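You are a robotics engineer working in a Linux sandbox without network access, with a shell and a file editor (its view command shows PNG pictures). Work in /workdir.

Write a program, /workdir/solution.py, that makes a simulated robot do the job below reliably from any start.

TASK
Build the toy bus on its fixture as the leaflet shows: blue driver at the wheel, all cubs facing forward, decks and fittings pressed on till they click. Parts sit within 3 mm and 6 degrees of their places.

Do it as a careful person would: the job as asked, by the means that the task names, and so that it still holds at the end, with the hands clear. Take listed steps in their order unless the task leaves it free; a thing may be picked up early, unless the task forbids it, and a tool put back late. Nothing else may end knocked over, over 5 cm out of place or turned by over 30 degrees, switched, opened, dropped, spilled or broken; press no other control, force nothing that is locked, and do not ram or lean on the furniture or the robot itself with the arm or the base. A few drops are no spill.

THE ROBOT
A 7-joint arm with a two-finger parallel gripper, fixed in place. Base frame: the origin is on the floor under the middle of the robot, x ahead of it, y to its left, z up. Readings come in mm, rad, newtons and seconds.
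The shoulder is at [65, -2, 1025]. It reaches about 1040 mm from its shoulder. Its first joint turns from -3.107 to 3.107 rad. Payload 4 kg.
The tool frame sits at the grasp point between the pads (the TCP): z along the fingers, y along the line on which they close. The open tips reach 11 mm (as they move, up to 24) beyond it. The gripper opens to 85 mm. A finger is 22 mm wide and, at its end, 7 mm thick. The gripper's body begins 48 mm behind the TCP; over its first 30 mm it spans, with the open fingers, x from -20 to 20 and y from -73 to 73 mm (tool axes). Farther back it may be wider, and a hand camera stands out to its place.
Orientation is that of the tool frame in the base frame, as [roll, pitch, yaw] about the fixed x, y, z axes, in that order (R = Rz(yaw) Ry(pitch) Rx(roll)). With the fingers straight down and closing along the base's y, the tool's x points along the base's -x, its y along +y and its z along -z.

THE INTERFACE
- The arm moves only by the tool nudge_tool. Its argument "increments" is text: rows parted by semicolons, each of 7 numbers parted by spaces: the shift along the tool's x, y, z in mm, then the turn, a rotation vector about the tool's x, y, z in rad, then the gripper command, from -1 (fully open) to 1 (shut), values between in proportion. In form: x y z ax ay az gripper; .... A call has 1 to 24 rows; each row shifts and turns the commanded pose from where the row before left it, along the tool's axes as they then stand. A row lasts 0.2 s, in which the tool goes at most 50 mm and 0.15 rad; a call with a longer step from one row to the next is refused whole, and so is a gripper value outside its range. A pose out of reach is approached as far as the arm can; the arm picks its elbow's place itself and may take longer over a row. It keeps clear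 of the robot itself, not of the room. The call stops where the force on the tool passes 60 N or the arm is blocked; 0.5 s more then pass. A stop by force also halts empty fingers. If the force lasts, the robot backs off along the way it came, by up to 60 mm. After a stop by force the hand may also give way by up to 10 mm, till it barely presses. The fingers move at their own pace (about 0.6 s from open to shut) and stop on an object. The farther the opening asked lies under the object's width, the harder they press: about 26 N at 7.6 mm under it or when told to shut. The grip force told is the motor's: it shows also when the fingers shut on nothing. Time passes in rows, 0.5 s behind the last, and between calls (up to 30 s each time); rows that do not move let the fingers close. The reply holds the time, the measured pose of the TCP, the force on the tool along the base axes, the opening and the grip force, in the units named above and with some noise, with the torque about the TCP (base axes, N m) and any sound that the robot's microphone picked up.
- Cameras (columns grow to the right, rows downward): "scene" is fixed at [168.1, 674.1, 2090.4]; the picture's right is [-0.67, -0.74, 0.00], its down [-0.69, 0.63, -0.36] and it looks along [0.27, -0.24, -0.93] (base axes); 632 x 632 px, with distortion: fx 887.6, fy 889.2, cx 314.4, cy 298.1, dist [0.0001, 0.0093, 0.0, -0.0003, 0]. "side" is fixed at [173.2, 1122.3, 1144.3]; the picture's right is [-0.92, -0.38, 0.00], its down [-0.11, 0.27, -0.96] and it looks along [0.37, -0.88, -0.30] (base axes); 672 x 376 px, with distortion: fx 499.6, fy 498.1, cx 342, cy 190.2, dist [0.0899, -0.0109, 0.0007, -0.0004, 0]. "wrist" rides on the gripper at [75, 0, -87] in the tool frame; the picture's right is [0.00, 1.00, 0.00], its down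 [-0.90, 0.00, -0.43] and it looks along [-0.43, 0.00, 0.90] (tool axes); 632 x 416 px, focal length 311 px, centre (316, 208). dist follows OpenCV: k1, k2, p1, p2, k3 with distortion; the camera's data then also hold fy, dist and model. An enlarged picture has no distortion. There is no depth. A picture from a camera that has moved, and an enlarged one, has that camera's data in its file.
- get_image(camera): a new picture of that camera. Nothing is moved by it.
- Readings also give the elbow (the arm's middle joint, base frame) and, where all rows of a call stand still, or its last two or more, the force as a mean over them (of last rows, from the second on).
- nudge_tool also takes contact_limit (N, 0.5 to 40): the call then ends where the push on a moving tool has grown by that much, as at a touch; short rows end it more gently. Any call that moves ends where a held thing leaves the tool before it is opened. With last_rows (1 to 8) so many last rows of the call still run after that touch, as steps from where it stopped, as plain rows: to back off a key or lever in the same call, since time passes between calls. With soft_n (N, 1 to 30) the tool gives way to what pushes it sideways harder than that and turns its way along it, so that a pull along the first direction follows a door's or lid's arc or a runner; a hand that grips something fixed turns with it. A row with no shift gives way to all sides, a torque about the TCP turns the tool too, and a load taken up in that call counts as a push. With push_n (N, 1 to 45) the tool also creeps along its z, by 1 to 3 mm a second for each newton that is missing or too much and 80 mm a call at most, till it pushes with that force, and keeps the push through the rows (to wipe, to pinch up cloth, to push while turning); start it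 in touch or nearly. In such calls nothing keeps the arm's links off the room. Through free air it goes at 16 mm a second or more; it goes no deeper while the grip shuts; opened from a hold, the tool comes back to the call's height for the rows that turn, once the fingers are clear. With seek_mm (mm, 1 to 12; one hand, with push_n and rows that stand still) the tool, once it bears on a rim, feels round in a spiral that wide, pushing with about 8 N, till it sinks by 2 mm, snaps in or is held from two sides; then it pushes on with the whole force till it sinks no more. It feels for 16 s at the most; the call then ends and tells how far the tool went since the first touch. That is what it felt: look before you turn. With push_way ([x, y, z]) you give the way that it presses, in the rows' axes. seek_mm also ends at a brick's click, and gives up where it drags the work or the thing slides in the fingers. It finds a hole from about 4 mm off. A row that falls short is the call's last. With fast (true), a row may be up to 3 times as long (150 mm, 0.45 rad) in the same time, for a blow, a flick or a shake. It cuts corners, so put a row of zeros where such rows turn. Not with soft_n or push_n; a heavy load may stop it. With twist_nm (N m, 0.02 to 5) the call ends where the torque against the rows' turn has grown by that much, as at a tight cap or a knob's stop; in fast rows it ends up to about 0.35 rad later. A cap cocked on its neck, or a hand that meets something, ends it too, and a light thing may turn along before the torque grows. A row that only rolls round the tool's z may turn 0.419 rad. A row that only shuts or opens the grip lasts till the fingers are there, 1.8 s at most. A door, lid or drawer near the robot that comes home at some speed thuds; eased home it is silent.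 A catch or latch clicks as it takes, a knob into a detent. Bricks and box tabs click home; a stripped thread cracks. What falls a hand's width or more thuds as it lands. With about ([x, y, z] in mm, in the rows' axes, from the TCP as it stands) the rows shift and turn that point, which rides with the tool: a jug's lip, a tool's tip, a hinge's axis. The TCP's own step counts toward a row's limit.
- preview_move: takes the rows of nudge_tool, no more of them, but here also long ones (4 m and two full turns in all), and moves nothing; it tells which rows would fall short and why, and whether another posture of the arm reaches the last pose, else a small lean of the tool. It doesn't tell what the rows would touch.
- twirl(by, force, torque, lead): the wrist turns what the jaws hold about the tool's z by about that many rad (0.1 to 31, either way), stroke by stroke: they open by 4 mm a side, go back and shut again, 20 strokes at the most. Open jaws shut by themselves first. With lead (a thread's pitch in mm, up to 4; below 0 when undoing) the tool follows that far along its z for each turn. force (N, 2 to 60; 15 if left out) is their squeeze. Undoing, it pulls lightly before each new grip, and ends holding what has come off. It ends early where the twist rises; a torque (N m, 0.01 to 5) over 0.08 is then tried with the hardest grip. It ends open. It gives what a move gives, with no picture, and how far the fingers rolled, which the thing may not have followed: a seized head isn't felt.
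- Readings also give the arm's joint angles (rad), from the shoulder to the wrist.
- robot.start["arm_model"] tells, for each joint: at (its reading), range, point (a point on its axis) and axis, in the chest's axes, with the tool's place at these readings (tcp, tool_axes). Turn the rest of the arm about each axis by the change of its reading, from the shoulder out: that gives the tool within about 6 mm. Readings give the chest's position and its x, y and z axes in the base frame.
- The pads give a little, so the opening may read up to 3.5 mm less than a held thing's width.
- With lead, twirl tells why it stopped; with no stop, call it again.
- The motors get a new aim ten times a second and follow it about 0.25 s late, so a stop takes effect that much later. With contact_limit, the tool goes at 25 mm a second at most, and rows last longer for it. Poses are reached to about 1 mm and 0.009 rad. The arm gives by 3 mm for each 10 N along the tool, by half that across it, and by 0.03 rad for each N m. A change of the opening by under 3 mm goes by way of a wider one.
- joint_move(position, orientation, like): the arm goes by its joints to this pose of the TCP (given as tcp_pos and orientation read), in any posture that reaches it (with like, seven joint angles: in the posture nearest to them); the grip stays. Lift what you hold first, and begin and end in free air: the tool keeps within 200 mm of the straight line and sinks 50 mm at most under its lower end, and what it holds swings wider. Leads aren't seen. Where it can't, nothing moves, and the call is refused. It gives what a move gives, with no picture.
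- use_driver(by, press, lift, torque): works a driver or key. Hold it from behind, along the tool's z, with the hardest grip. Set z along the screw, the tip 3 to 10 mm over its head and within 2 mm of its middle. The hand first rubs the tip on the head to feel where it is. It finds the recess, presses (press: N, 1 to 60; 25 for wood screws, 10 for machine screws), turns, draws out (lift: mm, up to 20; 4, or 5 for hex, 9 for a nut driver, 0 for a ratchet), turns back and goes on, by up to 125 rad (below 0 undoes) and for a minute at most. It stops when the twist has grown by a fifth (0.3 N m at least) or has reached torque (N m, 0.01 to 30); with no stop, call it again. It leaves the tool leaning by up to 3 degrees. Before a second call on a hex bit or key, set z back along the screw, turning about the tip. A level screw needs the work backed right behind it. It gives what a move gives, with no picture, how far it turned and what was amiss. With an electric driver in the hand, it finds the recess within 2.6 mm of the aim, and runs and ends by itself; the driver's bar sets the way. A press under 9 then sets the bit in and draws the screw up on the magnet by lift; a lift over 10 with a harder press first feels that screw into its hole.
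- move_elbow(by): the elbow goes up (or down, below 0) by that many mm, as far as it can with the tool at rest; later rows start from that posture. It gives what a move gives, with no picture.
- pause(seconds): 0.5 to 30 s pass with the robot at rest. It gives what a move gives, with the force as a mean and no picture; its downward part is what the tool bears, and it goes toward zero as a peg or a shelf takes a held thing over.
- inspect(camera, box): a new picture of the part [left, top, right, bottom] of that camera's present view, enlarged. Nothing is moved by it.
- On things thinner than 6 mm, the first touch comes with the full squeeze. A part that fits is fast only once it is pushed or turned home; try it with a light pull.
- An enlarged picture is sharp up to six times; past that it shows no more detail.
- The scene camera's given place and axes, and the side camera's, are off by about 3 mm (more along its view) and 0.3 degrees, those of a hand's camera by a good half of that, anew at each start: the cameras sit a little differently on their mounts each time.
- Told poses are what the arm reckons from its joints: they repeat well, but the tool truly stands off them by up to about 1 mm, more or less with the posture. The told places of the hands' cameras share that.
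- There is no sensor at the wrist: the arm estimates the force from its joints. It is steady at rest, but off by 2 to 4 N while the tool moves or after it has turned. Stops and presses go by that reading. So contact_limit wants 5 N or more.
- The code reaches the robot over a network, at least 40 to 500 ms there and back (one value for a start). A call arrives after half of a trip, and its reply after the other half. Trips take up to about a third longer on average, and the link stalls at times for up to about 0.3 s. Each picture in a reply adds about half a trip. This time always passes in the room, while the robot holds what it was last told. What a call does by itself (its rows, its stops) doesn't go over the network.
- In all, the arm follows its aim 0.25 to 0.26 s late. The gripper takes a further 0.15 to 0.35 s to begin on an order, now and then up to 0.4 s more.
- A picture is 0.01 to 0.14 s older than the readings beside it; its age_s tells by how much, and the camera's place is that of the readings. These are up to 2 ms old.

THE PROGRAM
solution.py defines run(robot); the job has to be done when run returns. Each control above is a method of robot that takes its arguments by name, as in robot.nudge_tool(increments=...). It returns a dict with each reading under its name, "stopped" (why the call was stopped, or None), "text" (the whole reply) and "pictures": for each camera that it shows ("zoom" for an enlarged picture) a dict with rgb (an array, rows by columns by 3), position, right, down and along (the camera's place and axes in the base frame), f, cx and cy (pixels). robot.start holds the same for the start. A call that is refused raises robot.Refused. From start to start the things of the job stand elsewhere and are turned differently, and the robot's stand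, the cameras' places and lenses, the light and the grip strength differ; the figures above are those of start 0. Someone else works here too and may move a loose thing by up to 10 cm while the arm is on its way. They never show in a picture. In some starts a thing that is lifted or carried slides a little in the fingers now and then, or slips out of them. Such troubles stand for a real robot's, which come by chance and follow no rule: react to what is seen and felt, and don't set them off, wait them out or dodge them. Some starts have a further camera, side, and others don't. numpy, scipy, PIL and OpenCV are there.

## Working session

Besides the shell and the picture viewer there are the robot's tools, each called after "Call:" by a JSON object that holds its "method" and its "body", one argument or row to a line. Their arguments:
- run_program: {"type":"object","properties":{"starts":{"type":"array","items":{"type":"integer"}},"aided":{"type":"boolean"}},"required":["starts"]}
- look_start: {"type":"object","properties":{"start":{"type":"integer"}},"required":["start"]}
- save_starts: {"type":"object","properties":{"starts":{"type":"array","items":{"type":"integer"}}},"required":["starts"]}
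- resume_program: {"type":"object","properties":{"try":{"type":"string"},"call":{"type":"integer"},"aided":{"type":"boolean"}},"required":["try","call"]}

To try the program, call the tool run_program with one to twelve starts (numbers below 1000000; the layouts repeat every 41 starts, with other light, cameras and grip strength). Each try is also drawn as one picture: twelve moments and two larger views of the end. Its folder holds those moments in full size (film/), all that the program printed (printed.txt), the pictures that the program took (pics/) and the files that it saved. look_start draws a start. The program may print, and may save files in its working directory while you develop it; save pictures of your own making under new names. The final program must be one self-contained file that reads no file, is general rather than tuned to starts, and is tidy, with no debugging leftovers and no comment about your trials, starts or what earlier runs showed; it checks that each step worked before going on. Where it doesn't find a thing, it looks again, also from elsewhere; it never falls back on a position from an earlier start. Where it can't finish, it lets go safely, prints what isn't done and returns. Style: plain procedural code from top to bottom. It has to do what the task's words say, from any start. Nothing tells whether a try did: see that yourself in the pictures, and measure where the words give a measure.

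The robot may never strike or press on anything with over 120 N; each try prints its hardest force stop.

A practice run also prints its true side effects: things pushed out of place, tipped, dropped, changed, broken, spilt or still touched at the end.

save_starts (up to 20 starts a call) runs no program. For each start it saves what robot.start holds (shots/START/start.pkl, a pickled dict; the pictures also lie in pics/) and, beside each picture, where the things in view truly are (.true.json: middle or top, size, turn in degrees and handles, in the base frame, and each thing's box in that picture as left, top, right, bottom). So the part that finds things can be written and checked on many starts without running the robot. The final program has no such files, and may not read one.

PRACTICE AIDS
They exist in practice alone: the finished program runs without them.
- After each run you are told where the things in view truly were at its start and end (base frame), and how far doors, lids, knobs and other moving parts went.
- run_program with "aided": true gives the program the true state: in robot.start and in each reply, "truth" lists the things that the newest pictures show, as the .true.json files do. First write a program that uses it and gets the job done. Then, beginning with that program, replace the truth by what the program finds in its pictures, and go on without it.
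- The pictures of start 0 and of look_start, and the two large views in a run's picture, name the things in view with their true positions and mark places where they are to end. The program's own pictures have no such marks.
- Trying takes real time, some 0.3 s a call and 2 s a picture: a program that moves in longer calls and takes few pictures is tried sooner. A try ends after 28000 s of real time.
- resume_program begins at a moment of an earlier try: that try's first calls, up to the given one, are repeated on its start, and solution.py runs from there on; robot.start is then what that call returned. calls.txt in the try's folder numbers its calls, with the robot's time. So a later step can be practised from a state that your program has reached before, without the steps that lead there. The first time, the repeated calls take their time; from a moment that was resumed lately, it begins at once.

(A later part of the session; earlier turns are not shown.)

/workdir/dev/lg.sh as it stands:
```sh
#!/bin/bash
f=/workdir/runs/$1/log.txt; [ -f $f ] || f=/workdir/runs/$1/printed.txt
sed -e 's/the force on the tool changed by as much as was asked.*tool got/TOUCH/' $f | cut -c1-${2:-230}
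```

Call:
{"method": "run_program", "body": {
  "starts": [41,43,44,45,46,47,48,50,53,55,57,61]
}}

```text
start 41: the program ran to its end; ended at 81 s after 48 calls; force stops 0; side effects: none; picture: runs/019_start41/film.png
truly, at the start (base frame, mm): bus chassis middle [405.0, 492.0, 750.0], turned 6.0 degrees; ballast weight middle [682.0, 319.0, 746.0], turned -64.0 degrees; wheel set middle [465.0, 36.0, 763.0], turned -90.0 degrees; wheel set middle [465.0, -26.0, 763.0], turned -90.0 degrees; windscreen middle [452.0, 191.0, 755.0], turned 34.0 degrees; blue driver cub middle [620.0, 297.0, 761.0], turned -51.0 degrees; green passenger cub middle [612.0, 226.0, 761.0], turned -91.0 degrees; green passenger cub middle [573.0, 118.0, 761.0], turned -173.0 degrees; orange passenger cub middle [701.0, 116.0, 761.0], turned -74.0 degrees; orange passenger cub middle [721.0, 42.0, 761.0], turned 133.0 degrees; orange passenger cub middle [654.0, 42.0, 761.0], turned 61.0 degrees; lower deck middle [570.0, 526.0, 759.0], turned -91.0 degrees; steering wheel middle [574.0, 360.0, 748.0], turned -70.0 degrees; deck pillar middle [484.0, 322.0, 765.0], turned 44.0 degrees; deck pillar middle [689.0, 238.0, 765.0], turned -13.0 degrees; deck pillar middle [702.0, 196.0, 765.0], turned 116.0 degrees
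truly, at the end (base frame, mm): bus chassis middle [405.0, 492.0, 750.0], turned 6.0 degrees; ballast weight middle [682.0, 319.0, 746.0], turned -64.0 degrees; wheel set middle [465.0, 36.0, 763.0], turned -90.0 degrees; wheel set middle [465.0, -26.0, 763.0], turned -90.0 degrees; windscreen middle [452.0, 191.0, 755.0], turned 34.0 degrees; blue driver cub middle [620.0, 297.0, 761.0], turned -51.0 degrees; green passenger cub middle [612.0, 226.0, 761.0], turned -91.0 degrees; green passenger cub middle [573.0, 118.0, 761.0], turned -173.0 degrees; orange passenger cub middle [701.0, 116.0, 761.0], turned -74.0 degrees; orange passenger cub middle [721.0, 42.0, 761.0], turned 133.0 degrees; orange passenger cub middle [654.0, 42.0, 761.0], turned 61.0 degrees; lower deck middle [570.0, 526.0, 759.0], turned -91.0 degrees; steering wheel middle [574.0, 360.0, 748.0], turned -70.0 degrees; deck pillar middle [484.0, 322.0, 765.0], turned 44.0 degrees; deck pillar middle [689.0, 238.0, 765.0], turned -13.0 degrees; deck pillar middle [702.0, 196.0, 765.0], turned 116.0 degrees
[4] Setback: the arm didn't get to its goal
[36] Setback: the arm didn't get to its goal
[40] Setback: the arm didn't get to its goal
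[44] Setback: the arm didn't get to its goal
[48] Not done: chassis, ballast, wheel set, wheel set, lower deck, steering wheel, cub, cub, cub, bonnet, flower, pillar, pillar, pillar, pillar, upper deck, windscreen, cub, cub, cub
[48] END pics 15 t=81 cpu 13

start 43: the program ran to its end; ended at 1559 s after 793 calls; force stops 0; side effects: none; picture: runs/019_start43/film.png
truly, at the start (base frame, mm): bus chassis middle [464.0, 397.0, 750.0], turned -91.0 degrees; ballast weight middle [382.0, 355.0, 746.0], turned -22.0 degrees; wheel set middle [465.0, -64.0, 763.0], turned -90.0 degrees; wheel set middle [465.0, -126.0, 763.0], turned -90.0 degrees; windscreen middle [592.0, 267.0, 755.0], turned -32.0 degrees; blue driver cub middle [701.0, 222.0, 761.0], turned -44.0 degrees; green passenger cub middle [673.0, 161.0, 761.0], turned -142.0 degrees; green passenger cub middle [646.0, 69.0, 761.0], turned 156.0 degrees; orange passenger cub middle [730.0, 57.0, 761.0], turned 72.0 degrees; orange passenger cub middle [670.0, -117.0, 761.0], turned -67.0 degrees; orange passenger cub middle [706.0, -39.0, 761.0], turned 6.0 degrees; lower deck middle [538.0, 412.0, 759.0], turned -91.0 degrees; steering wheel middle [411.0, 168.0, 748.0], turned -50.0 degrees; deck pillar middle [501.0, -258.0, 765.0], turned -168.0 degrees; deck pillar middle [665.0, -63.0, 765.0], turned 66.0 degrees; deck pillar middle [475.0, 86.0, 765.0], turned 73.0 degrees
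truly, at the end (base frame, mm): bus chassis middle [550.0, 140.0, 766.0], turned -90.0 degrees; ballast weight middle [550.0, 141.0, 770.0], turned -90.0 degrees; wheel set middle [551.0, 192.0, 771.0], turned 90.0 degrees; wheel set middle [551.0, 88.0, 771.0], turned 90.0 degrees; windscreen middle [551.0, 109.0, 859.0], turned -90.0 degrees; blue driver cub middle [551.0, 122.0, 803.0], turned 0.0 degrees; green passenger cub middle [551.0, 157.0, 803.0], turned 1.0 degrees; green passenger cub middle [550.0, 192.0, 803.0], turned 0.0 degrees; orange passenger cub middle [550.0, 195.0, 861.0], turned 0.0 degrees; orange passenger cub middle [551.0, 129.0, 861.0], turned 0.0 degrees; orange passenger cub middle [551.0, 162.0, 861.0], turned -1.0 degrees; lower deck middle [550.0, 140.0, 783.0], turned -90.0 degrees; steering wheel middle [550.0, 99.0, 802.0], turned -90.0 degrees; deck pillar middle [569.0, 96.0, 819.0], turned -139.0 degrees; deck pillar middle [569.0, 216.0, 819.0], turned 101.0 degrees; deck pillar middle [531.0, 216.0, 819.0], turned 37.0 degrees
[40] Setback: the chassis has been moved
[53] STOCK call 41 - 53 lacking {} gone [] new ['chassis [473, 447, 741] 0.59']
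[793] The bus is built.
[793] END pics 215 t=1559 cpu 161

start 44: the program ran to its end; ended at 1307 s after 699 calls; force stops 0; side effects: none; picture: runs/019_start44/film.png
truly, at the start (base frame, mm): bus chassis middle [379.0, 356.0, 750.0], turned -99.0 degrees; ballast weight middle [425.0, 129.0, 746.0], turned -54.0 degrees; wheel set middle [465.0, -14.0, 763.0], turned -90.0 degrees; wheel set middle [465.0, -76.0, 763.0], turned -90.0 degrees; windscreen middle [520.0, 338.0, 755.0], turned -20.0 degrees; blue driver cub middle [677.0, 177.0, 761.0], turned -30.0 degrees; green passenger cub middle [630.0, 156.0, 761.0], turned -178.0 degrees; green passenger cub middle [680.0, 128.0, 761.0], turned -80.0 degrees; orange passenger cub middle [629.0, 70.0, 761.0], turned 92.0 degrees; orange passenger cub middle [675.0, -49.0, 761.0], turned -10.0 degrees; orange passenger cub middle [558.0, -27.0, 761.0], turned -180.0 degrees; lower deck middle [522.0, 475.0, 759.0], turned -78.0 degrees; steering wheel middle [491.0, 172.0, 748.0], turned -93.0 degrees; deck pillar middle [627.0, 280.0, 765.0], turned -75.0 degrees; deck pillar middle [605.0, -101.0, 765.0], turned 152.0 degrees; deck pillar middle [477.0, 71.0, 765.0], turned 108.0 degrees
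truly, at the end (base frame, mm): bus chassis middle [550.0, 190.0, 766.0], turned -90.0 degrees; ballast weight middle [550.0, 190.0, 770.0], turned -90.0 degrees; wheel set middle [550.0, 242.0, 771.0], turned 90.0 degrees; wheel set middle [549.0, 139.0, 771.0], turned 90.0 degrees; windscreen middle [549.0, 160.0, 859.0], turned 90.0 degrees; blue driver cub middle [551.0, 172.0, 803.0], turned 0.0 degrees; green passenger cub middle [550.0, 242.0, 803.0], turned 0.0 degrees; green passenger cub middle [550.0, 207.0, 803.0], turned 0.0 degrees; orange passenger cub middle [550.0, 244.0, 861.0], turned 0.0 degrees; orange passenger cub middle [550.0, 179.0, 861.0], turned 0.0 degrees; orange passenger cub middle [550.0, 212.0, 861.0], turned -1.0 degrees; lower deck middle [550.0, 190.0, 783.0], turned -90.0 degrees; steering wheel middle [550.0, 149.0, 802.0], turned -91.0 degrees; deck pillar middle [531.0, 266.0, 819.0], turned -12.0 degrees; deck pillar middle [531.0, 146.0, 819.0], turned 125.0 degrees; deck pillar middle [569.0, 266.0, 819.0], turned 132.0 degrees
[699] The bus is built.
[699] END pics 187 t=1307 cpu 134

start 45: the program ran to its end; ended at 1525 s after 754 calls; force stops 0; side effects: none; picture: runs/019_start45/film.png
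truly, at the start (base frame, mm): bus chassis middle [420.0, 609.0, 750.0], turned 72.0 degrees; ballast weight middle [513.0, 467.0, 746.0], turned -57.0 degrees; wheel set middle [515.0, 86.0, 763.0], turned -90.0 degrees; wheel set middle [515.0, 24.0, 763.0], turned -90.0 degrees; windscreen middle [669.0, 159.0, 755.0], turned 171.0 degrees; blue driver cub middle [745.0, 298.0, 761.0], turned 158.0 degrees; green passenger cub middle [691.0, 343.0, 761.0], turned 16.0 degrees; green passenger cub middle [747.0, 349.0, 761.0], turned -112.0 degrees; orange passenger cub middle [671.0, 240.0, 761.0], turned -98.0 degrees; orange passenger cub middle [677.0, 106.0, 761.0], turned 136.0 degrees; orange passenger cub middle [671.0, 49.0, 761.0], turned -163.0 degrees; lower deck middle [619.0, 532.0, 759.0], turned -73.0 degrees; steering wheel middle [458.0, 351.0, 748.0], turned 176.0 degrees; deck pillar middle [515.0, 302.0, 765.0], turned 178.0 degrees; deck pillar middle [460.0, -83.0, 765.0], turned -86.0 degrees; deck pillar middle [649.0, -37.0, 765.0], turned 172.0 degrees
truly, at the end (base frame, mm): bus chassis middle [601.0, 290.0, 766.0], turned -90.0 degrees; ballast weight middle [601.0, 291.0, 770.0], turned -90.0 degrees; wheel set middle [601.0, 343.0, 771.0], turned -90.0 degrees; wheel set middle [601.0, 238.0, 771.0], turned -90.0 degrees; windscreen middle [601.0, 259.0, 859.0], turned -90.0 degrees; blue driver cub middle [600.0, 272.0, 803.0], turned 0.0 degrees; green passenger cub middle [601.0, 342.0, 803.0], turned 1.0 degrees; green passenger cub middle [601.0, 307.0, 803.0], turned 0.0 degrees; orange passenger cub middle [601.0, 345.0, 861.0], turned 0.0 degrees; orange passenger cub middle [600.0, 312.0, 861.0], turned -1.0 degrees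; orange passenger cub middle [601.0, 279.0, 861.0], turned 0.0 degrees; lower deck middle [601.0, 290.0, 783.0], turned -90.0 degrees; steering wheel middle [601.0, 249.0, 802.0], turned 149.0 degrees; deck pillar middle [581.0, 366.0, 819.0], turned -123.0 degrees; deck pillar middle [620.0, 246.0, 819.0], turned -36.0 degrees; deck pillar middle [582.0, 246.0, 819.0], turned 177.0 degrees
[754] The bus is built.
[754] END pics 199 t=1525 cpu 173

start 46: the program ran to its end; ended at 1610 s after 743 calls; force stops 0; side effects: none; picture: runs/019_start46/film.png
truly, at the start (base frame, mm): bus chassis middle [516.0, 529.0, 750.0], turned 96.0 degrees; ballast weight middle [440.0, 165.0, 746.0], turned 39.0 degrees; wheel set middle [565.0, 36.0, 763.0], turned -90.0 degrees; wheel set middle [565.0, -26.0, 763.0], turned -90.0 degrees; windscreen middle [832.0, 263.0, 755.0], turned -100.0 degrees; blue driver cub middle [725.0, 305.0, 761.0], turned -157.0 degrees; green passenger cub middle [831.0, 214.0, 761.0], turned -103.0 degrees; green passenger cub middle [749.0, 214.0, 761.0], turned 93.0 degrees; orange passenger cub middle [759.0, 171.0, 761.0], turned -14.0 degrees; orange passenger cub middle [706.0, -4.0, 761.0], turned -83.0 degrees; orange passenger cub middle [726.0, 112.0, 761.0], turned 94.0 degrees; lower deck middle [646.0, 509.0, 759.0], turned -92.0 degrees; steering wheel middle [608.0, 367.0, 748.0], turned 135.0 degrees; deck pillar middle [642.0, 7.0, 765.0], turned 129.0 degrees; deck pillar middle [770.0, 71.0, 765.0], turned -16.0 degrees; deck pillar middle [473.0, -34.0, 765.0], turned 131.0 degrees
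truly, at the end (base frame, mm): bus chassis middle [650.0, 240.0, 766.0], turned -90.0 degrees; ballast weight middle [650.0, 241.0, 770.0], turned 90.0 degrees; wheel set middle [650.0, 292.0, 771.0], turned -90.0 degrees; wheel set middle [651.0, 188.0, 771.0], turned 90.0 degrees; windscreen middle [649.0, 210.0, 859.0], turned -90.0 degrees; blue driver cub middle [649.0, 222.0, 803.0], turned 0.0 degrees; green passenger cub middle [649.0, 257.0, 803.0], turned 0.0 degrees; green passenger cub middle [650.0, 291.0, 803.0], turned -1.0 degrees; orange passenger cub middle [649.0, 295.0, 861.0], turned 0.0 degrees; orange passenger cub middle [649.0, 229.0, 861.0], turned 0.0 degrees; orange passenger cub middle [650.0, 261.0, 861.0], turned -2.0 degrees; lower deck middle [650.0, 240.0, 783.0], turned -90.0 degrees; steering wheel middle [650.0, 199.0, 802.0], turned 150.0 degrees; deck pillar middle [669.0, 316.0, 819.0], turned 155.0 degrees; deck pillar middle [631.0, 316.0, 819.0], turned 11.0 degrees; deck pillar middle [631.0, 196.0, 819.0], turned 116.0 degrees
[743] The bus is built.
[743] END pics 202 t=1610 cpu 149

start 47: the program ran to its end; ended at 1398 s after 716 calls; force stops 0; side effects: none; picture: runs/019_start47/film.png
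truly, at the start (base frame, mm): bus chassis middle [441.0, 459.0, 750.0], turned 5.0 degrees; ballast weight middle [684.0, 396.0, 746.0], turned 77.0 degrees; wheel set middle [515.0, 36.0, 763.0], turned -90.0 degrees; wheel set middle [515.0, -26.0, 763.0], turned -90.0 degrees; windscreen middle [780.0, 310.0, 755.0], turned 156.0 degrees; blue driver cub middle [705.0, 332.0, 761.0], turned 77.0 degrees; green passenger cub middle [681.0, 171.0, 761.0], turned -75.0 degrees; green passenger cub middle [748.0, 157.0, 761.0], turned -62.0 degrees; orange passenger cub middle [707.0, 46.0, 761.0], turned 22.0 degrees; orange passenger cub middle [675.0, -1.0, 761.0], turned -176.0 degrees; orange passenger cub middle [768.0, 1.0, 761.0], turned -66.0 degrees; lower deck middle [584.0, 513.0, 759.0], turned -91.0 degrees; steering wheel middle [452.0, 281.0, 748.0], turned -165.0 degrees; deck pillar middle [716.0, -17.0, 765.0], turned -57.0 degrees; deck pillar middle [678.0, 126.0, 765.0], turned -82.0 degrees; deck pillar middle [710.0, 287.0, 765.0], turned 90.0 degrees
truly, at the end (base frame, mm): bus chassis middle [601.0, 240.0, 766.0], turned -90.0 degrees; ballast weight middle [601.0, 241.0, 770.0], turned 90.0 degrees; wheel set middle [600.0, 292.0, 771.0], turned -90.0 degrees; wheel set middle [601.0, 188.0, 771.0], turned 90.0 degrees; windscreen middle [601.0, 210.0, 859.0], turned -90.0 degrees; blue driver cub middle [600.0, 222.0, 803.0], turned 0.0 degrees; green passenger cub middle [600.0, 292.0, 803.0], turned 0.0 degrees; green passenger cub middle [601.0, 257.0, 803.0], turned 1.0 degrees; orange passenger cub middle [600.0, 295.0, 861.0], turned 0.0 degrees; orange passenger cub middle [600.0, 262.0, 861.0], turned 0.0 degrees; orange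 passenger cub middle [600.0, 229.0, 861.0], turned 1.0 degrees; lower deck middle [601.0, 240.0, 783.0], turned -90.0 degrees; steering wheel middle [601.0, 199.0, 802.0], turned 150.0 degrees; deck pillar middle [582.0, 196.0, 819.0], turned -89.0 degrees; deck pillar middle [619.0, 316.0, 819.0], turned -50.0 degrees; deck pillar middle [581.0, 316.0, 819.0], turned 93.0 degrees
[716] The bus is built.
[716] END pics 192 t=1398 cpu 125

start 48: the program ran to its end; ended at 1389 s after 708 calls; force stops 0; side effects: none; picture: runs/019_start48/film.png
truly, at the start (base frame, mm): bus chassis middle [363.0, 346.0, 750.0], turned 88.0 degrees; ballast weight middle [358.0, 115.0, 746.0], turned -156.0 degrees; wheel set middle [365.0, -64.0, 763.0], turned -90.0 degrees; wheel set middle [365.0, -126.0, 763.0], turned -90.0 degrees; windscreen middle [549.0, 226.0, 755.0], turned -57.0 degrees; blue driver cub middle [466.0, 297.0, 761.0], turned 96.0 degrees; green passenger cub middle [526.0, 167.0, 761.0], turned -174.0 degrees; green passenger cub middle [521.0, 35.0, 761.0], turned -57.0 degrees; orange passenger cub middle [576.0, 87.0, 761.0], turned -74.0 degrees; orange passenger cub middle [443.0, -53.0, 761.0], turned 69.0 degrees; orange passenger cub middle [589.0, -99.0, 761.0], turned 16.0 degrees; lower deck middle [453.0, 430.0, 759.0], turned -98.0 degrees; steering wheel middle [339.0, 207.0, 748.0], turned 141.0 degrees; deck pillar middle [569.0, 140.0, 765.0], turned -41.0 degrees; deck pillar middle [232.0, 23.0, 765.0], turned -130.0 degrees; deck pillar middle [324.0, -199.0, 765.0], turned -71.0 degrees
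truly, at the end (base frame, mm): bus chassis middle [450.0, 140.0, 766.0], turned -90.0 degrees; ballast weight middle [450.0, 140.0, 770.0], turned -89.0 degrees; wheel set middle [450.0, 192.0, 771.0], turned 90.0 degrees; wheel set middle [450.0, 88.0, 771.0], turned 90.0 degrees; windscreen middle [450.0, 109.0, 859.0], turned 90.0 degrees; blue driver cub middle [450.0, 121.0, 803.0], turned 0.0 degrees; green passenger cub middle [449.0, 192.0, 803.0], turned 1.0 degrees; green passenger cub middle [450.0, 157.0, 803.0], turned 0.0 degrees; orange passenger cub middle [450.0, 195.0, 861.0], turned 0.0 degrees; orange passenger cub middle [450.0, 161.0, 861.0], turned 0.0 degrees; orange passenger cub middle [450.0, 128.0, 861.0], turned 0.0 degrees; lower deck middle [450.0, 140.0, 783.0], turned -90.0 degrees; steering wheel middle [450.0, 99.0, 802.0], turned 150.0 degrees; deck pillar middle [431.0, 216.0, 819.0], turned 45.0 degrees; deck pillar middle [469.0, 216.0, 819.0], turned -98.0 degrees; deck pillar middle [469.0, 96.0, 819.0], turned -23.0 degrees
[39] Setback: the chassis has been moved
[51] STOCK call 40 - 51 lacking {} gone [] new ['chassis [286, 318, 739] 0.88']
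[708] The bus is built.
[708] END pics 201 t=1389 cpu 130

start 50: the program ran to its end; ended at 2130 s after 1046 calls; force stops 0; side effects: none; picture: runs/019_start50/film.png
truly, at the start (base frame, mm): bus chassis middle [309.0, 326.0, 750.0], turned -109.0 degrees; ballast weight middle [600.0, 437.0, 746.0], turned 174.0 degrees; wheel set middle [415.0, 136.0, 763.0], turned -90.0 degrees; wheel set middle [415.0, 74.0, 763.0], turned -90.0 degrees; windscreen middle [426.0, 530.0, 755.0], turned 68.0 degrees; blue driver cub middle [660.0, 476.0, 761.0], turned 62.0 degrees; green passenger cub middle [638.0, 331.0, 761.0], turned 166.0 degrees; green passenger cub middle [592.0, 250.0, 761.0], turned 72.0 degrees; orange passenger cub middle [596.0, 161.0, 761.0], turned -100.0 degrees; orange passenger cub middle [545.0, 82.0, 761.0], turned 88.0 degrees; orange passenger cub middle [675.0, 28.0, 761.0], turned -72.0 degrees; lower deck middle [498.0, 594.0, 759.0], turned -96.0 degrees; steering wheel middle [432.0, 373.0, 748.0], turned -86.0 degrees; deck pillar middle [695.0, 128.0, 765.0], turned 113.0 degrees; deck pillar middle [399.0, 243.0, 765.0], turned 40.0 degrees; deck pillar middle [347.0, -11.0, 765.0], turned 147.0 degrees
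truly, at the end (base frame, mm): bus chassis middle [501.0, 340.0, 766.0], turned -90.0 degrees; ballast weight middle [501.0, 340.0, 770.0], turned -90.0 degrees; wheel set middle [500.0, 393.0, 771.0], turned -90.0 degrees; wheel set middle [500.0, 289.0, 771.0], turned -90.0 degrees; windscreen middle [501.0, 309.0, 859.0], turned 90.0 degrees; blue driver cub middle [500.0, 322.0, 803.0], turned 0.0 degrees; green passenger cub middle [501.0, 357.0, 803.0], turned 0.0 degrees; green passenger cub middle [501.0, 392.0, 803.0], turned -1.0 degrees; orange passenger cub middle [500.0, 394.0, 861.0], turned -2.0 degrees; orange passenger cub middle [501.0, 362.0, 861.0], turned -2.0 degrees; orange passenger cub middle [501.0, 329.0, 861.0], turned 0.0 degrees; lower deck middle [501.0, 340.0, 783.0], turned -90.0 degrees; steering wheel middle [501.0, 299.0, 802.0], turned -91.0 degrees; deck pillar middle [519.0, 416.0, 819.0], turned 138.0 degrees; deck pillar middle [481.0, 416.0, 819.0], turned 100.0 degrees; deck pillar middle [520.0, 296.0, 819.0], turned -175.0 degrees
[75] Setback: the arm was stopped in row 18: the held thing left the tool; the commanded pose is now the measured one
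[88] STOCK call 77 - 88 lacking {} gone [] new ['ballast [505, 347, 768] 0.82 LEAN 5']
[380] Setback: the arm was stopped in row 2: the held thing left the tool; the commanded pose is now the measured one
[394] STOCK call 382 - 394 lacking {} gone [] new ['cub [657, 468, 753] 0.62 LEAN 90']
[804] Setback: the arm was stopped in row 3: the held thing left the tool; the commanded pose is now the measured one
[817] STOCK call 806 - 817 lacking {} gone [] new ['cub [546, 80, 741] 0.64']
[881] Setback: the cub can't be made out in the fingers
[895] STOCK call 883 - 895 lacking {} gone [] new ['cub [561, 326, 753] 0.50 LEAN 90']
[901] Setback: the cub isn't where it was
[915] STOCK call 902 - 915 lacking {} gone [] new ['cub [561, 326, 753] 0.50 LEAN 90']
[921] Setback: the cub isn't where it was
[935] STOCK call 922 - 935 lacking {} gone [] new ['cub [489, 324, 863] 0.40 LEAN 86']
[1046] The bus is built.
[1046] END pics 313 t=2130 cpu 443

start 53: the program ran to its end; ended at 1858 s after 860 calls; force stops 0; side effects: none; picture: runs/019_start53/film.png
truly, at the start (base frame, mm): bus chassis middle [427.0, 541.0, 750.0], turned 76.0 degrees; ballast weight middle [452.0, 301.0, 746.0], turned -52.0 degrees; wheel set middle [515.0, 86.0, 763.0], turned -90.0 degrees; wheel set middle [515.0, 24.0, 763.0], turned -90.0 degrees; windscreen middle [656.0, 559.0, 755.0], turned 166.0 degrees; blue driver cub middle [694.0, 287.0, 761.0], turned 64.0 degrees; green passenger cub middle [738.0, 378.0, 761.0], turned -45.0 degrees; green passenger cub middle [745.0, 208.0, 761.0], turned -150.0 degrees; orange passenger cub middle [692.0, 214.0, 761.0], turned 26.0 degrees; orange passenger cub middle [701.0, 99.0, 761.0], turned 29.0 degrees; orange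 passenger cub middle [782.0, -36.0, 761.0], turned -105.0 degrees; lower deck middle [587.0, 557.0, 759.0], turned 84.0 degrees; steering wheel middle [509.0, 340.0, 748.0], turned 91.0 degrees; deck pillar middle [728.0, 39.0, 765.0], turned 81.0 degrees; deck pillar middle [632.0, -47.0, 765.0], turned 108.0 degrees; deck pillar middle [651.0, 135.0, 765.0], turned 74.0 degrees
truly, at the end (base frame, mm): bus chassis middle [601.0, 290.0, 766.0], turned -90.0 degrees; ballast weight middle [601.0, 290.0, 770.0], turned -90.0 degrees; wheel set middle [600.0, 343.0, 771.0], turned -90.0 degrees; wheel set middle [601.0, 239.0, 771.0], turned -90.0 degrees; windscreen middle [601.0, 259.0, 859.0], turned 90.0 degrees; blue driver cub middle [601.0, 271.0, 803.0], turned -2.0 degrees; green passenger cub middle [600.0, 342.0, 803.0], turned -1.0 degrees; green passenger cub middle [601.0, 306.0, 803.0], turned 0.0 degrees; orange passenger cub middle [601.0, 345.0, 861.0], turned 2.0 degrees; orange passenger cub middle [601.0, 312.0, 861.0], turned 1.0 degrees; orange passenger cub middle [601.0, 279.0, 861.0], turned 1.0 degrees; lower deck middle [601.0, 290.0, 783.0], turned -90.0 degrees; steering wheel middle [601.0, 249.0, 802.0], turned 33.0 degrees; deck pillar middle [620.0, 366.0, 819.0], turned 96.0 degrees; deck pillar middle [582.0, 246.0, 819.0], turned 64.0 degrees; deck pillar middle [582.0, 366.0, 819.0], turned 137.0 degrees
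[268] Setback: the cub isn't where it was
[281] STOCK call 269 - 281 lacking {} gone [] new ['cub [746, 207, 740] 0.67']
[399] Setback: the arm was stopped in row 11: the held thing left the tool; the commanded pose is now the measured one
[412] STOCK call 401 - 412 lacking {} gone [] new ['flower [520, 346, 740] 0.85']
[430] Setback: the flower isn't where it was
[444] STOCK call 431 - 444 lacking {} gone [] new ['flower [520, 346, 740] 0.84']
[450] Setback: the flower isn't where it was
[464] STOCK call 451 - 464 lacking {} gone [] new ['flower [520, 346, 740] 0.85']
[860] The bus is built.
[860] END pics 256 t=1858 cpu 308

start 55: the program ran to its end; ended at 1758 s after 789 calls; force stops 0; side effects: none; picture: runs/019_start55/film.png
truly, at the start (base frame, mm): bus chassis middle [480.0, 188.0, 750.0], turned 91.0 degrees; ballast weight middle [769.0, 279.0, 746.0], turned 65.0 degrees; wheel set middle [565.0, -14.0, 763.0], turned -90.0 degrees; wheel set middle [565.0, -76.0, 763.0], turned -90.0 degrees; windscreen middle [681.0, 360.0, 755.0], turned 35.0 degrees; blue driver cub middle [733.0, 208.0, 761.0], turned 137.0 degrees; green passenger cub middle [818.0, 245.0, 761.0], turned 81.0 degrees; green passenger cub middle [717.0, 152.0, 761.0], turned -118.0 degrees; orange passenger cub middle [718.0, 3.0, 761.0], turned -38.0 degrees; orange passenger cub middle [776.0, 75.0, 761.0], turned -10.0 degrees; orange passenger cub middle [820.0, 51.0, 761.0], turned -72.0 degrees; lower deck middle [605.0, 455.0, 759.0], turned -22.0 degrees; steering wheel middle [556.0, 150.0, 748.0], turned -93.0 degrees; deck pillar middle [757.0, -112.0, 765.0], turned 33.0 degrees; deck pillar middle [566.0, 99.0, 765.0], turned -149.0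 degrees; deck pillar middle [615.0, 69.0, 765.0], turned 85.0 degrees
truly, at the end (base frame, mm): bus chassis middle [650.0, 190.0, 766.0], turned -90.0 degrees; ballast weight middle [650.0, 190.0, 770.0], turned -90.0 degrees; wheel set middle [650.0, 242.0, 771.0], turned 90.0 degrees; wheel set middle [649.0, 138.0, 771.0], turned 90.0 degrees; windscreen middle [650.0, 159.0, 859.0], turned 90.0 degrees; blue driver cub middle [650.0, 171.0, 803.0], turned 0.0 degrees; green passenger cub middle [650.0, 206.0, 803.0], turned 0.0 degrees; green passenger cub middle [650.0, 242.0, 803.0], turned 1.0 degrees; orange passenger cub middle [650.0, 245.0, 861.0], turned 0.0 degrees; orange passenger cub middle [650.0, 178.0, 861.0], turned 0.0 degrees; orange passenger cub middle [649.0, 212.0, 861.0], turned 0.0 degrees; lower deck middle [650.0, 190.0, 783.0], turned -90.0 degrees; steering wheel middle [650.0, 149.0, 802.0], turned 150.0 degrees; deck pillar middle [631.0, 146.0, 819.0], turned 14.0 degrees; deck pillar middle [631.0, 266.0, 819.0], turned -178.0 degrees; deck pillar middle [669.0, 266.0, 819.0], turned 87.0 degrees
[676] Setback: the cub isn't where it was
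[689] STOCK call 677 - 689 lacking {} gone [] new ['cub [777, -14, 740] 0.72']
[789] The bus is built.
[789] END pics 214 t=1758 cpu 173

start 57: the program ran to its end; ended at 1701 s after 804 calls; force stops 0; side effects: none; picture: runs/019_start57/film.png
truly, at the start (base frame, mm): bus chassis middle [495.0, 559.0, 750.0], turned 137.0 degrees; ballast weight middle [560.0, 172.0, 746.0], turned 72.0 degrees; wheel set middle [565.0, 36.0, 763.0], turned -90.0 degrees; wheel set middle [565.0, -26.0, 763.0], turned -90.0 degrees; windscreen middle [462.0, 267.0, 755.0], turned -75.0 degrees; blue driver cub middle [800.0, 249.0, 761.0], turned -108.0 degrees; green passenger cub middle [714.0, 244.0, 761.0], turned 18.0 degrees; green passenger cub middle [755.0, 152.0, 761.0], turned -147.0 degrees; orange passenger cub middle [624.0, 113.0, 761.0], turned -34.0 degrees; orange passenger cub middle [725.0, -3.0, 761.0], turned -109.0 degrees; orange passenger cub middle [883.0, -49.0, 761.0], turned 95.0 degrees; lower deck middle [643.0, 554.0, 759.0], turned 104.0 degrees; steering wheel middle [540.0, 251.0, 748.0], turned 179.0 degrees; deck pillar middle [761.0, -103.0, 765.0], turned -173.0 degrees; deck pillar middle [806.0, -88.0, 765.0], turned -101.0 degrees; deck pillar middle [725.0, 85.0, 765.0], turned 52.0 degrees
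truly, at the end (base frame, mm): bus chassis middle [650.0, 240.0, 766.0], turned -90.0 degrees; ballast weight middle [650.0, 240.0, 770.0], turned 90.0 degrees; wheel set middle [650.0, 292.0, 771.0], turned -90.0 degrees; wheel set middle [650.0, 188.0, 771.0], turned 90.0 degrees; windscreen middle [650.0, 209.0, 859.0], turned -90.0 degrees; blue driver cub middle [650.0, 222.0, 803.0], turned -1.0 degrees; green passenger cub middle [650.0, 292.0, 803.0], turned 1.0 degrees; green passenger cub middle [650.0, 257.0, 803.0], turned 0.0 degrees; orange passenger cub middle [650.0, 295.0, 861.0], turned 1.0 degrees; orange passenger cub middle [650.0, 262.0, 861.0], turned 1.0 degrees; orange passenger cub middle [650.0, 229.0, 861.0], turned 0.0 degrees; lower deck middle [650.0, 240.0, 783.0], turned -90.0 degrees; steering wheel middle [650.0, 199.0, 802.0], turned 149.0 degrees; deck pillar middle [669.0, 316.0, 819.0], turned -145.0 degrees; deck pillar middle [631.0, 196.0, 819.0], turned -128.0 degrees; deck pillar middle [631.0, 316.0, 819.0], turned 24.0 degrees
[804] The bus is built.
[804] END pics 214 t=1700 cpu 159

start 61: the program ran to its end; ended at 1282 s after 648 calls; force stops 0; side effects: none; picture: runs/019_start61/film.png
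truly, at the start (base frame, mm): bus chassis middle [453.0, 589.0, 750.0], turned -88.0 degrees; ballast weight middle [648.0, 325.0, 746.0], turned 42.0 degrees; wheel set middle [465.0, 136.0, 763.0], turned -90.0 degrees; wheel set middle [465.0, 74.0, 763.0], turned -90.0 degrees; windscreen middle [384.0, 506.0, 755.0], turned 25.0 degrees; blue driver cub middle [710.0, 310.0, 761.0], turned 64.0 degrees; green passenger cub middle [562.0, 189.0, 761.0], turned -174.0 degrees; green passenger cub middle [583.0, 118.0, 761.0], turned 10.0 degrees; orange passenger cub middle [690.0, 256.0, 761.0], turned -59.0 degrees; orange passenger cub middle [636.0, 187.0, 761.0], turned -137.0 degrees; orange passenger cub middle [628.0, 251.0, 761.0], turned -65.0 degrees; lower deck middle [533.0, 646.0, 759.0], turned -89.0 degrees; steering wheel middle [467.0, 432.0, 748.0], turned -106.0 degrees; deck pillar middle [531.0, 471.0, 765.0], turned 24.0 degrees; deck pillar middle [484.0, 370.0, 765.0], turned 49.0 degrees; deck pillar middle [533.0, -35.0, 765.0], turned -158.0 degrees
truly, at the end (base frame, mm): bus chassis middle [551.0, 340.0, 766.0], turned -90.0 degrees; ballast weight middle [551.0, 340.0, 770.0], turned 90.0 degrees; wheel set middle [550.0, 392.0, 771.0], turned -90.0 degrees; wheel set middle [551.0, 289.0, 771.0], turned -90.0 degrees; windscreen middle [384.0, 506.0, 755.0], turned 25.0 degrees; blue driver cub middle [551.0, 322.0, 803.0], turned -1.0 degrees; green passenger cub middle [551.0, 392.0, 803.0], turned 0.0 degrees; green passenger cub middle [551.0, 357.0, 803.0], turned -1.0 degrees; orange passenger cub middle [690.0, 256.0, 761.0], turned -59.0 degrees; orange passenger cub middle [636.0, 187.0, 761.0], turned -137.0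 degrees; orange passenger cub middle [679.0, 82.0, 761.0], turned 64.0 degrees; lower deck middle [551.0, 340.0, 783.0], turned -90.0 degrees; steering wheel middle [551.0, 299.0, 802.0], turned 150.0 degrees; deck pillar middle [570.0, 416.0, 819.0], turned 7.0 degrees; deck pillar middle [532.0, 416.0, 819.0], turned 130.0 degrees; deck pillar middle [570.0, 296.0, 819.0], turned -111.0 degrees
[538] Setback: the upper deck offers no grip
[552] STOCK call 539 - 552 lacking {} gone ['cub'] new ['upper deck [705, 606, 757] 0.59 LEAN 180', 'cub [687, 221, 753] 0.59 LEAN 90']
[603] Setback: the upper deck offers no grip
[616] STOCK call 604 - 616 lacking {} gone [] new ['upper deck [705, 606, 757] 0.60 LEAN 180']
[623] Setback: the upper deck offers no grip
[637] STOCK call 624 - 637 lacking {} gone [] new ['upper deck [705, 606, 757] 0.60 LEAN 180']
[644] Setback: the upper deck offers no grip
[648] Not done: upper deck, windscreen, cub, cub, cub
[648] END pics 191 t=1282 cpu 241
```

```bash
cd /workdir; dev/lg.sh 019_start41 330 | head -40; echo; dev/lg.sh 019_start61 220 | awk '/STEP 14/,0' | grep -v move_elbow
```

```text
    [2] move_elbow out of reach, approached as far as the arm can: row 1 tcp [ 457.4  -46.2 1079.2] w 85.3 [ 2.24 -0.31  2.15  1.53  0.26  1.44  3.04]
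    [3]  out of reach, approached as far as the arm can: row 6 (row 6: joint 6, 7 at its end (1 is at the shoulder); short by 19.0 mm and 0.122 rad) tcp [ 434.  -142.3 1065.2] w 85.3 [ 2.02 -1.09  1.02  1.57  1.02  2.05  3.06]
    [4]  out of reach, approached as far as the arm can: row 1 (row 1: joint 6, 7 at its end (1 is at the shoulder); short by 19.0 mm and 0.122 rad) tcp [ 432.6 -141.7 1064.2] w 85.3 [ 2.02 -1.09  1.02  1.58  1.02  2.05  3.06]
!! Setback: the arm didn't get to its goal
    [5]  out of reach, approached as far as the arm can: row 1 (row 1: joint 6, 7 at its end (1 is at the shoulder); short by 36.0 mm and 0.0 rad) tcp [ 432.1 -140.7 1068.8] w 85.3 [ 2.02 -1.08  1.02  1.57  1.01  2.05  3.06]
    [7] move_elbow out of reach, approached as far as the arm can: row 1 tcp [ 432.4 -140.6 1069.3] w 85.3 [ 2.07 -0.27  2.28  1.57  0.21  1.39  2.46]
STOCK call 6 - 19 lacking {} gone [] new ['pillar [484, 321, 740] 0.49']
STEP 0 ('chassis', None, 'fixture', (0, 0, 16)) call 19 t=20 cpu 12
    [21] move_elbow out of reach, approached as far as the arm can: row 1 tcp [ 294.7 -324.9 1033.2] w 49.9 [ 1.72 -0.26  2.61  1.64  0.13  1.28 -0.09]
    [24] move_elbow out of reach, approached as far as the arm can: row 1 tcp [550.1 239.4 888.8] w 49.9 [ 3.06 -0.9   2.14  1.4   0.76  1.25 -2.88]
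    [27] move_elbow out of reach, approached as far as the arm can: row 1 tcp [550.2 239.2 889.2] w 50.4 [ 3.04 -0.92  2.1   1.4   0.8   1.28 -1.33]
    [30] move_elbow out of reach, approached as far as the arm can: row 1 tcp [550.1 239.4 889.2] w 49.9 [ 3.05 -0.9   2.13  1.4   0.78  1.26  0.26]
mount [ 0.57  0.    0.77 -0.06  0.09 -0.08] table 739.22 fixture [548.47 240.09 739.22] -89.99
    [34] move_elbow out of reach, approached as far as the arm can: row 1 tcp [549.7 240.1 889.3] w 49.9 [ 3.05 -0.91  2.11  1.4   0.79  1.27  1.81]
    [35]  out of reach, approached as far as the arm can: row 2 (row 2: joint 1 at its end (1 is at the shoulder); short by 26.0 mm and 0.052 rad) tcp [537.6 283.5 882.8] w 49.9 [ 3.06 -1.22  1.6   1.37  1.23  1.61  1.59]
    [36]  out of reach, approached as far as the arm can: row 1 (row 1: joint 1 at its end (1 is at the shoulder); short by 35.0 mm and 0.07 rad) tcp [537.6 283.4 882.8] w 49.9 [ 3.06 -1.24  1.57  1.38  1.25  1.63  1.58]
!! Setback: the arm didn't get to its goal
    [38] move_elbow out of reach, approached as far as the arm can: row 1 tcp [537.  282.2 923.1] w 49.9 [ 3.06 -1.12  1.65  1.32  1.12  1.6   1.65]
    [39]  out of reach, approached as far as the arm can: row 1 (row 1: joint 1 at its end (1 is at the shoulder); short by 37.0 mm and 0.07 rad) tcp [537.  282.2 923.1] w 49.9 [ 3.06 -1.12  1.65  1.32  1.12  1.6   1.65]
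    [40]  out of reach, approached as far as the arm can: row 1 (row 1: joint 1 at its end (1 is at the shoulder); short by 36.0 mm and 0.07 rad) tcp [537.  282.2 923.1] w 49.9 [ 3.06 -1.12  1.65  1.32  1.12  1.6   1.65]
!! Setback: the arm didn't get to its goal
    [41]  out of reach, approached as far as the arm can: row 1 (row 1: joint 1 at its end (1 is at the shoulder); short by 20.0 mm and 0.017 rad) tcp [539.  281.6 943.5] w 49.9 [ 3.06 -1.09  1.63  1.29  1.1   1.63  1.66]
    [42] move_elbow out of reach, approached as far as the arm can: row 1 tcp [539.  281.4 943.4] w 49.9 [ 3.06 -1.08  1.65  1.29  1.08  1.61  1.67]
    [43]  out of reach, approached as far as the arm can: row 1 (row 1: joint 1 at its end (1 is at the shoulder); short by 37.0 mm and 0.07 rad) tcp [539.  281.5 943.3] w 49.9 [ 3.06 -1.08  1.65  1.29  1.08  1.61  1.67]
    [44]  out of reach, approached as far as the arm can: row 1 (row 1: joint 1 at its end (1 is at the shoulder); short by 37.0 mm and 0.07 rad) tcp [538.6 282.6 942.2] w 49.9 [ 3.06 -1.08  1.66  1.3   1.08  1.61  1.67]
!! Setback: the arm didn't get to its goal
    [45]  out of reach, approached as far as the arm can: row 1 (row 1: joint 1 at its end (1 is at the shoulder); short by 27.0 mm and 0.0 rad) tcp [539.4 281.7 955.5] w 49.9 [ 3.06 -1.06  1.64  1.29  1.07  1.62  1.67]
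    [46] move_elbow out of reach, approached as far as the arm can: row 1 tcp [539.5 281.7 955.2] w 49.9 [ 3.06 -1.06  1.64  1.28  1.07  1.62  1.67]
!! Not done: chassis, ballast, wheel set, wheel set, lower deck, steering wheel, cub, cub, cub, bonnet, flower, pillar, pillar, pillar, pillar, upper deck, windscreen, cub, cub, cub
!! END pics 15 t=81 cpu 13

STEP 14 ('pillar', None, 'lower deck', (44, 19, 30)) call 487 t=875 cpu 98
  fit[494] look_over pillar a=0.62 d= [-0.74  1.39  0.28 -0.   -0.   12.7 ]
  pick pillar [533.63 -34.56 741.21] yaw 14.5 lean 0 tilt 0 w 11.6 23.6 room 5.2 to [570.78 296.38 794.93] lean 0 
  fit[501] reach_for pillar a=0.67 d= [-0.25 -0.18 -0.    0.   -0.   -0.  ]
  fit[505] in_hand pillar a=0.62 d= [-1.06  0.04  1.59 -0.    0.43  0.  ]
  held w=11.6 f=43.9
  fit[508] in_hand pillar a=0.67 d= [-0.43 -0.02  0.79 -0.    0.45  0.  ]
    [512]  heard: snap | stopped in row 17: TOUCH tcp [571.3 297.1 846.7] w 11.6 
  pressed 9: off [-0.36  0.2   0.38] F [-0.5 -1.1  1.7]
  fit[519] check_fit pillar a=0.51 d= [-0.21  0.06  0.63  0.17 -0.21  2.76]
STEP 15 ('upper deck', None, 'lower deck', (-16, 0, 72)) call 519 t=930 cpu 101
 check_bus call 519
  fit[525] check_fit lower deck a=0.61 d= [ 0.03 -0.12  1.23  0.04  0.11  0.12]
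  fit[532] check_bus cub a=0.64 d= [ 0.    0.07  0.46  1.73  0.43 -0.19]
  fit[532] check_bus cub a=0.65 d= [-0.33 -0.2   1.02  0.2   0.2  -0.  ]
  fit[532] check_bus cub a=0.69 d= [-0.32 -0.18  1.04  0.18 -0.33  0.59]
  fit[538] look_over upper deck a=0.79 d= [-0.93 -0.32  0.67 -0.   -0.    0.6 ]
!! Setback: the upper deck offers no grip
!! STOCK call 539 - 552 lacking {} gone ['cub'] new ['upper deck [705, 606, 757] 0.59 LEAN 180', 'cub [687, 221, 753] 0.59 LEAN 90']
  fit[558] look_over cub a=0.50 d= [   0.22   -1.15    0.01 -121.16   59.53    0.83]
  fit[558] FREE look_over cub a=0.69 d= [   0.21   -1.12    0.64 -126.39   62.3     1.19]
     lean 91 bottom -0.2
  SHIFT cub [687.62 220.72 752.23] yaw -115.6 lean 91 tilt 8 w 42.1 54.1 room 5.8 to [676.58 103.02 751.33] lean 89 {'blue': 0.0, 'green': 0.0, 'orange': 1.85}
  fit[565] reach_for cub a=0.72 d= [-0.16  0.23 -0.    0.    0.    0.04]
  fit[569] in_hand cub a=0.60 d= [-1.26 -0.12  1.28 -0.    0.53  0.  ]
  held w=42.5 f=44.0
    [572]  stopped in row 17: TOUCH tcp [677.2  82.  766. ] w 42.5 
  pressed 6: off [ 0.81 -0.17  0.76] F [1.  0.7 1.8]
  fit[580] look_over cub a=0.52 d= [ 0.58 -0.69  0.08  0.   -0.    0.15]
  fit[580] FREE look_over cub a=0.68 d= [ 0.59 -0.79  0.3   2.8  -1.98  0.45]
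     lean 91 bottom -0.0
  SHIFT cub [677.02 102.26 752.64] yaw -174.4 lean 91 tilt 48 w 23.3 35.3 room 6.0 to [677.52  81.68 740.93] lean 0 {'blue': 0.0, 'green': 0.0, 'orange': 1.78}
  fit[588] reach_for cub a=0.65 d= [ 0.05 -0.96 -0.    0.   -0.   -0.12]
  fit[592] in_hand cub a=0.23 d= [ 1.39 -0.12 -0.34 -0.   -0.31 -0.  ]
  held w=21.1 f=43.4
    [596]  stopped in row 16: TOUCH tcp [682.6  68.4 782.2] w 21.1 
  pressed 6: off [ 0.11 -0.16  1.82] F [0.6 1.5 0.5]
  fit[603] look_over upper deck a=0.67 d= [   0.26   -0.54    0.13    0.02   -0.13 -179.49]
  fit[603] FREE look_over upper deck a=0.76 d= [  -0.23   -1.09    1.18 -173.28   47.18   -0.21]
     lean 0 bottom 0.7
  fit[603] look_over upper deck a=0.74 d= [  -0.13   -0.98    0.77 -173.66   47.19   -0.02]
!! Setback: the upper deck offers no grip
!! STOCK call 604 - 616 lacking {} gone [] new ['upper deck [705, 606, 757] 0.60 LEAN 180']
  fit[623] look_over upper deck a=0.71 d= [  -0.13   -0.94    1.02   -0.02    0.13 -179.64]
  fit[623] FREE look_over upper deck a=0.84 d= [ -0.28  -1.01   1.27 173.41 -47.14   0.3 ]
     lean 0 bottom 0.8
  fit[623] look_over upper deck a=0.79 d= [ -0.17  -0.86   1.   173.71 -47.02  -0.02]
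!! Setback: the upper deck offers no grip
!! STOCK call 624 - 637 lacking {} gone [] new ['upper deck [705, 606, 757] 0.60 LEAN 180']
  fit[644] look_over upper deck a=0.68 d= [   0.37   -0.4     0.12   -0.02    0.13 -179.55]
  fit[644] FREE look_over upper deck a=0.76 d= [  -0.27   -1.01    1.41 -173.55   47.01   -0.  ]
     lean 0 bottom 1.1
  fit[644] look_over upper deck a=0.73 d= [ -0.11  -0.83   0.82 173.71 -47.03  -0.02]
!! Setback: the upper deck offers no grip
!! Not done: upper deck, windscreen, cub, cub, cub
!! END pics 191 t=1282 cpu 241
```

View /workdir/runs/019_start41/film.png

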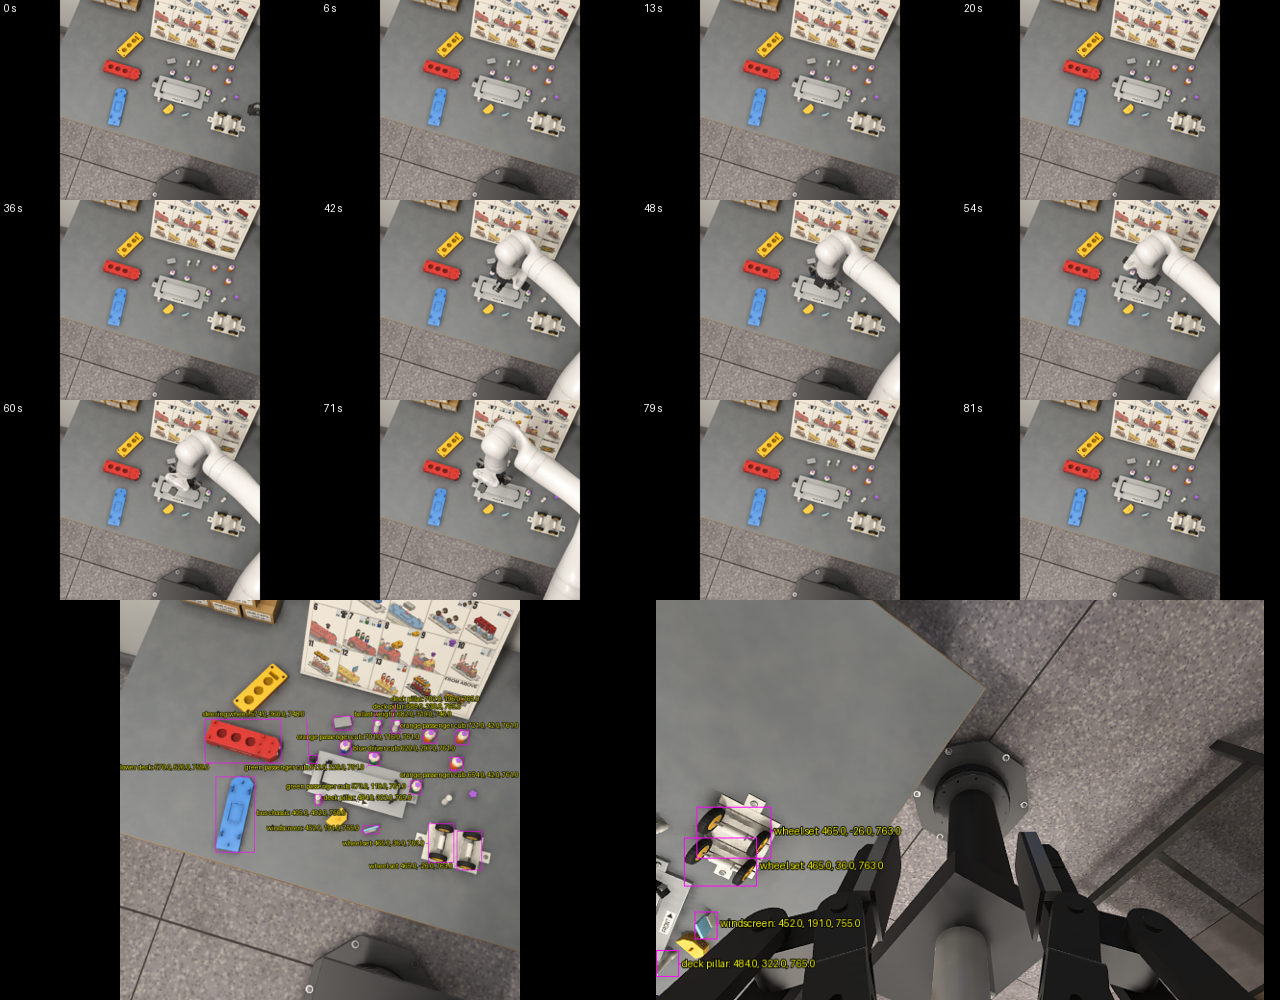

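Call:
{"method": "save_starts", "body": {
  "starts": [41,42,49,51,52,54,56,58,59,60,62,63,64,65,66,67,68,69,82,83]
}}

```text
shots/41: start.pkl, pics/000_scene.true.json, pics/000_wrist.true.json, pics/000_side.true.json
shots/42: start.pkl, pics/000_scene.true.json, pics/000_wrist.true.json, pics/000_side.true.json
shots/49: start.pkl, pics/000_scene.true.json, pics/000_wrist.true.json, pics/000_side.true.json
shots/51: start.pkl, pics/000_scene.true.json, pics/000_wrist.true.json, pics/000_side.true.json
shots/52: start.pkl, pics/000_scene.true.json, pics/000_wrist.true.json, pics/000_side.true.json
shots/54: start.pkl, pics/000_scene.true.json, pics/000_wrist.true.json, pics/000_side.true.json
shots/56: start.pkl, pics/000_scene.true.json, pics/000_wrist.true.json, pics/000_side.true.json
shots/58: start.pkl, pics/000_scene.true.json, pics/000_wrist.true.json, pics/000_side.true.json
shots/59: start.pkl, pics/000_scene.true.json, pics/000_wrist.true.json, pics/000_side.true.json
shots/60: start.pkl, pics/000_scene.true.json, pics/000_wrist.true.json, pics/000_side.true.json
shots/62: start.pkl, pics/000_scene.true.json, pics/000_wrist.true.json, pics/000_side.true.json
shots/63: start.pkl, pics/000_scene.true.json, pics/000_wrist.true.json, pics/000_side.true.json
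shots/64: start.pkl, pics/000_scene.true.json, pics/000_wrist.true.json, pics/000_side.true.json
shots/65: start.pkl, pics/000_scene.true.json, pics/000_wrist.true.json, pics/000_side.true.json
shots/66: start.pkl, pics/000_scene.true.json, pics/000_wrist.true.json, pics/000_side.true.json
shots/67: start.pkl, pics/000_scene.true.json, pics/000_wrist.true.json, pics/000_side.true.json
shots/68: start.pkl, pics/000_scene.true.json, pics/000_wrist.true.json, pics/000_side.true.json
shots/69: start.pkl, pics/000_scene.true.json, pics/000_wrist.true.json, pics/000_side.true.json
shots/82: start.pkl, pics/000_scene.true.json, pics/000_wrist.true.json, pics/000_side.true.json
shots/83: start.pkl, pics/000_scene.true.json, pics/000_wrist.true.json, pics/000_side.true.json
```

Call:
{"method": "save_starts", "body": {
  "starts": [84,85,86,87,88,89,90,91,92,93,94,95,96,97,98,99,100,101,102,103]
}}

```text
shots/84: start.pkl, pics/000_scene.true.json, pics/000_wrist.true.json, pics/000_side.true.json
shots/85: start.pkl, pics/000_scene.true.json, pics/000_wrist.true.json, pics/000_side.true.json
shots/86: start.pkl, pics/000_scene.true.json, pics/000_wrist.true.json, pics/000_side.true.json
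shots/87: start.pkl, pics/000_scene.true.json, pics/000_wrist.true.json, pics/000_side.true.json
shots/88: start.pkl, pics/000_scene.true.json, pics/000_wrist.true.json, pics/000_side.true.json
shots/89: start.pkl, pics/000_scene.true.json, pics/000_wrist.true.json, pics/000_side.true.json
shots/90: start.pkl, pics/000_scene.true.json, pics/000_wrist.true.json, pics/000_side.true.json
shots/91: start.pkl, pics/000_scene.true.json, pics/000_wrist.true.json, pics/000_side.true.json
shots/92: start.pkl, pics/000_scene.true.json, pics/000_wrist.true.json, pics/000_side.true.json
shots/93: start.pkl, pics/000_scene.true.json, pics/000_wrist.true.json, pics/000_side.true.json
shots/94: start.pkl, pics/000_scene.true.json, pics/000_wrist.true.json, pics/000_side.true.json
shots/95: start.pkl, pics/000_scene.true.json, pics/000_wrist.true.json, pics/000_side.true.json
shots/96: start.pkl, pics/000_scene.true.json, pics/000_wrist.true.json, pics/000_side.true.json
shots/97: start.pkl, pics/000_scene.true.json, pics/000_wrist.true.json, pics/000_side.true.json
shots/98: start.pkl, pics/000_scene.true.json, pics/000_wrist.true.json, pics/000_side.true.json
shots/99: start.pkl, pics/000_scene.true.json, pics/000_wrist.true.json, pics/000_side.true.json
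shots/100: start.pkl, pics/000_scene.true.json, pics/000_wrist.true.json, pics/000_side.true.json
shots/101: start.pkl, pics/000_scene.true.json, pics/000_wrist.true.json, pics/000_side.true.json
shots/102: start.pkl, pics/000_scene.true.json, pics/000_wrist.true.json, pics/000_side.true.json
shots/103: start.pkl, pics/000_scene.true.json, pics/000_wrist.true.json, pics/000_side.true.json
```

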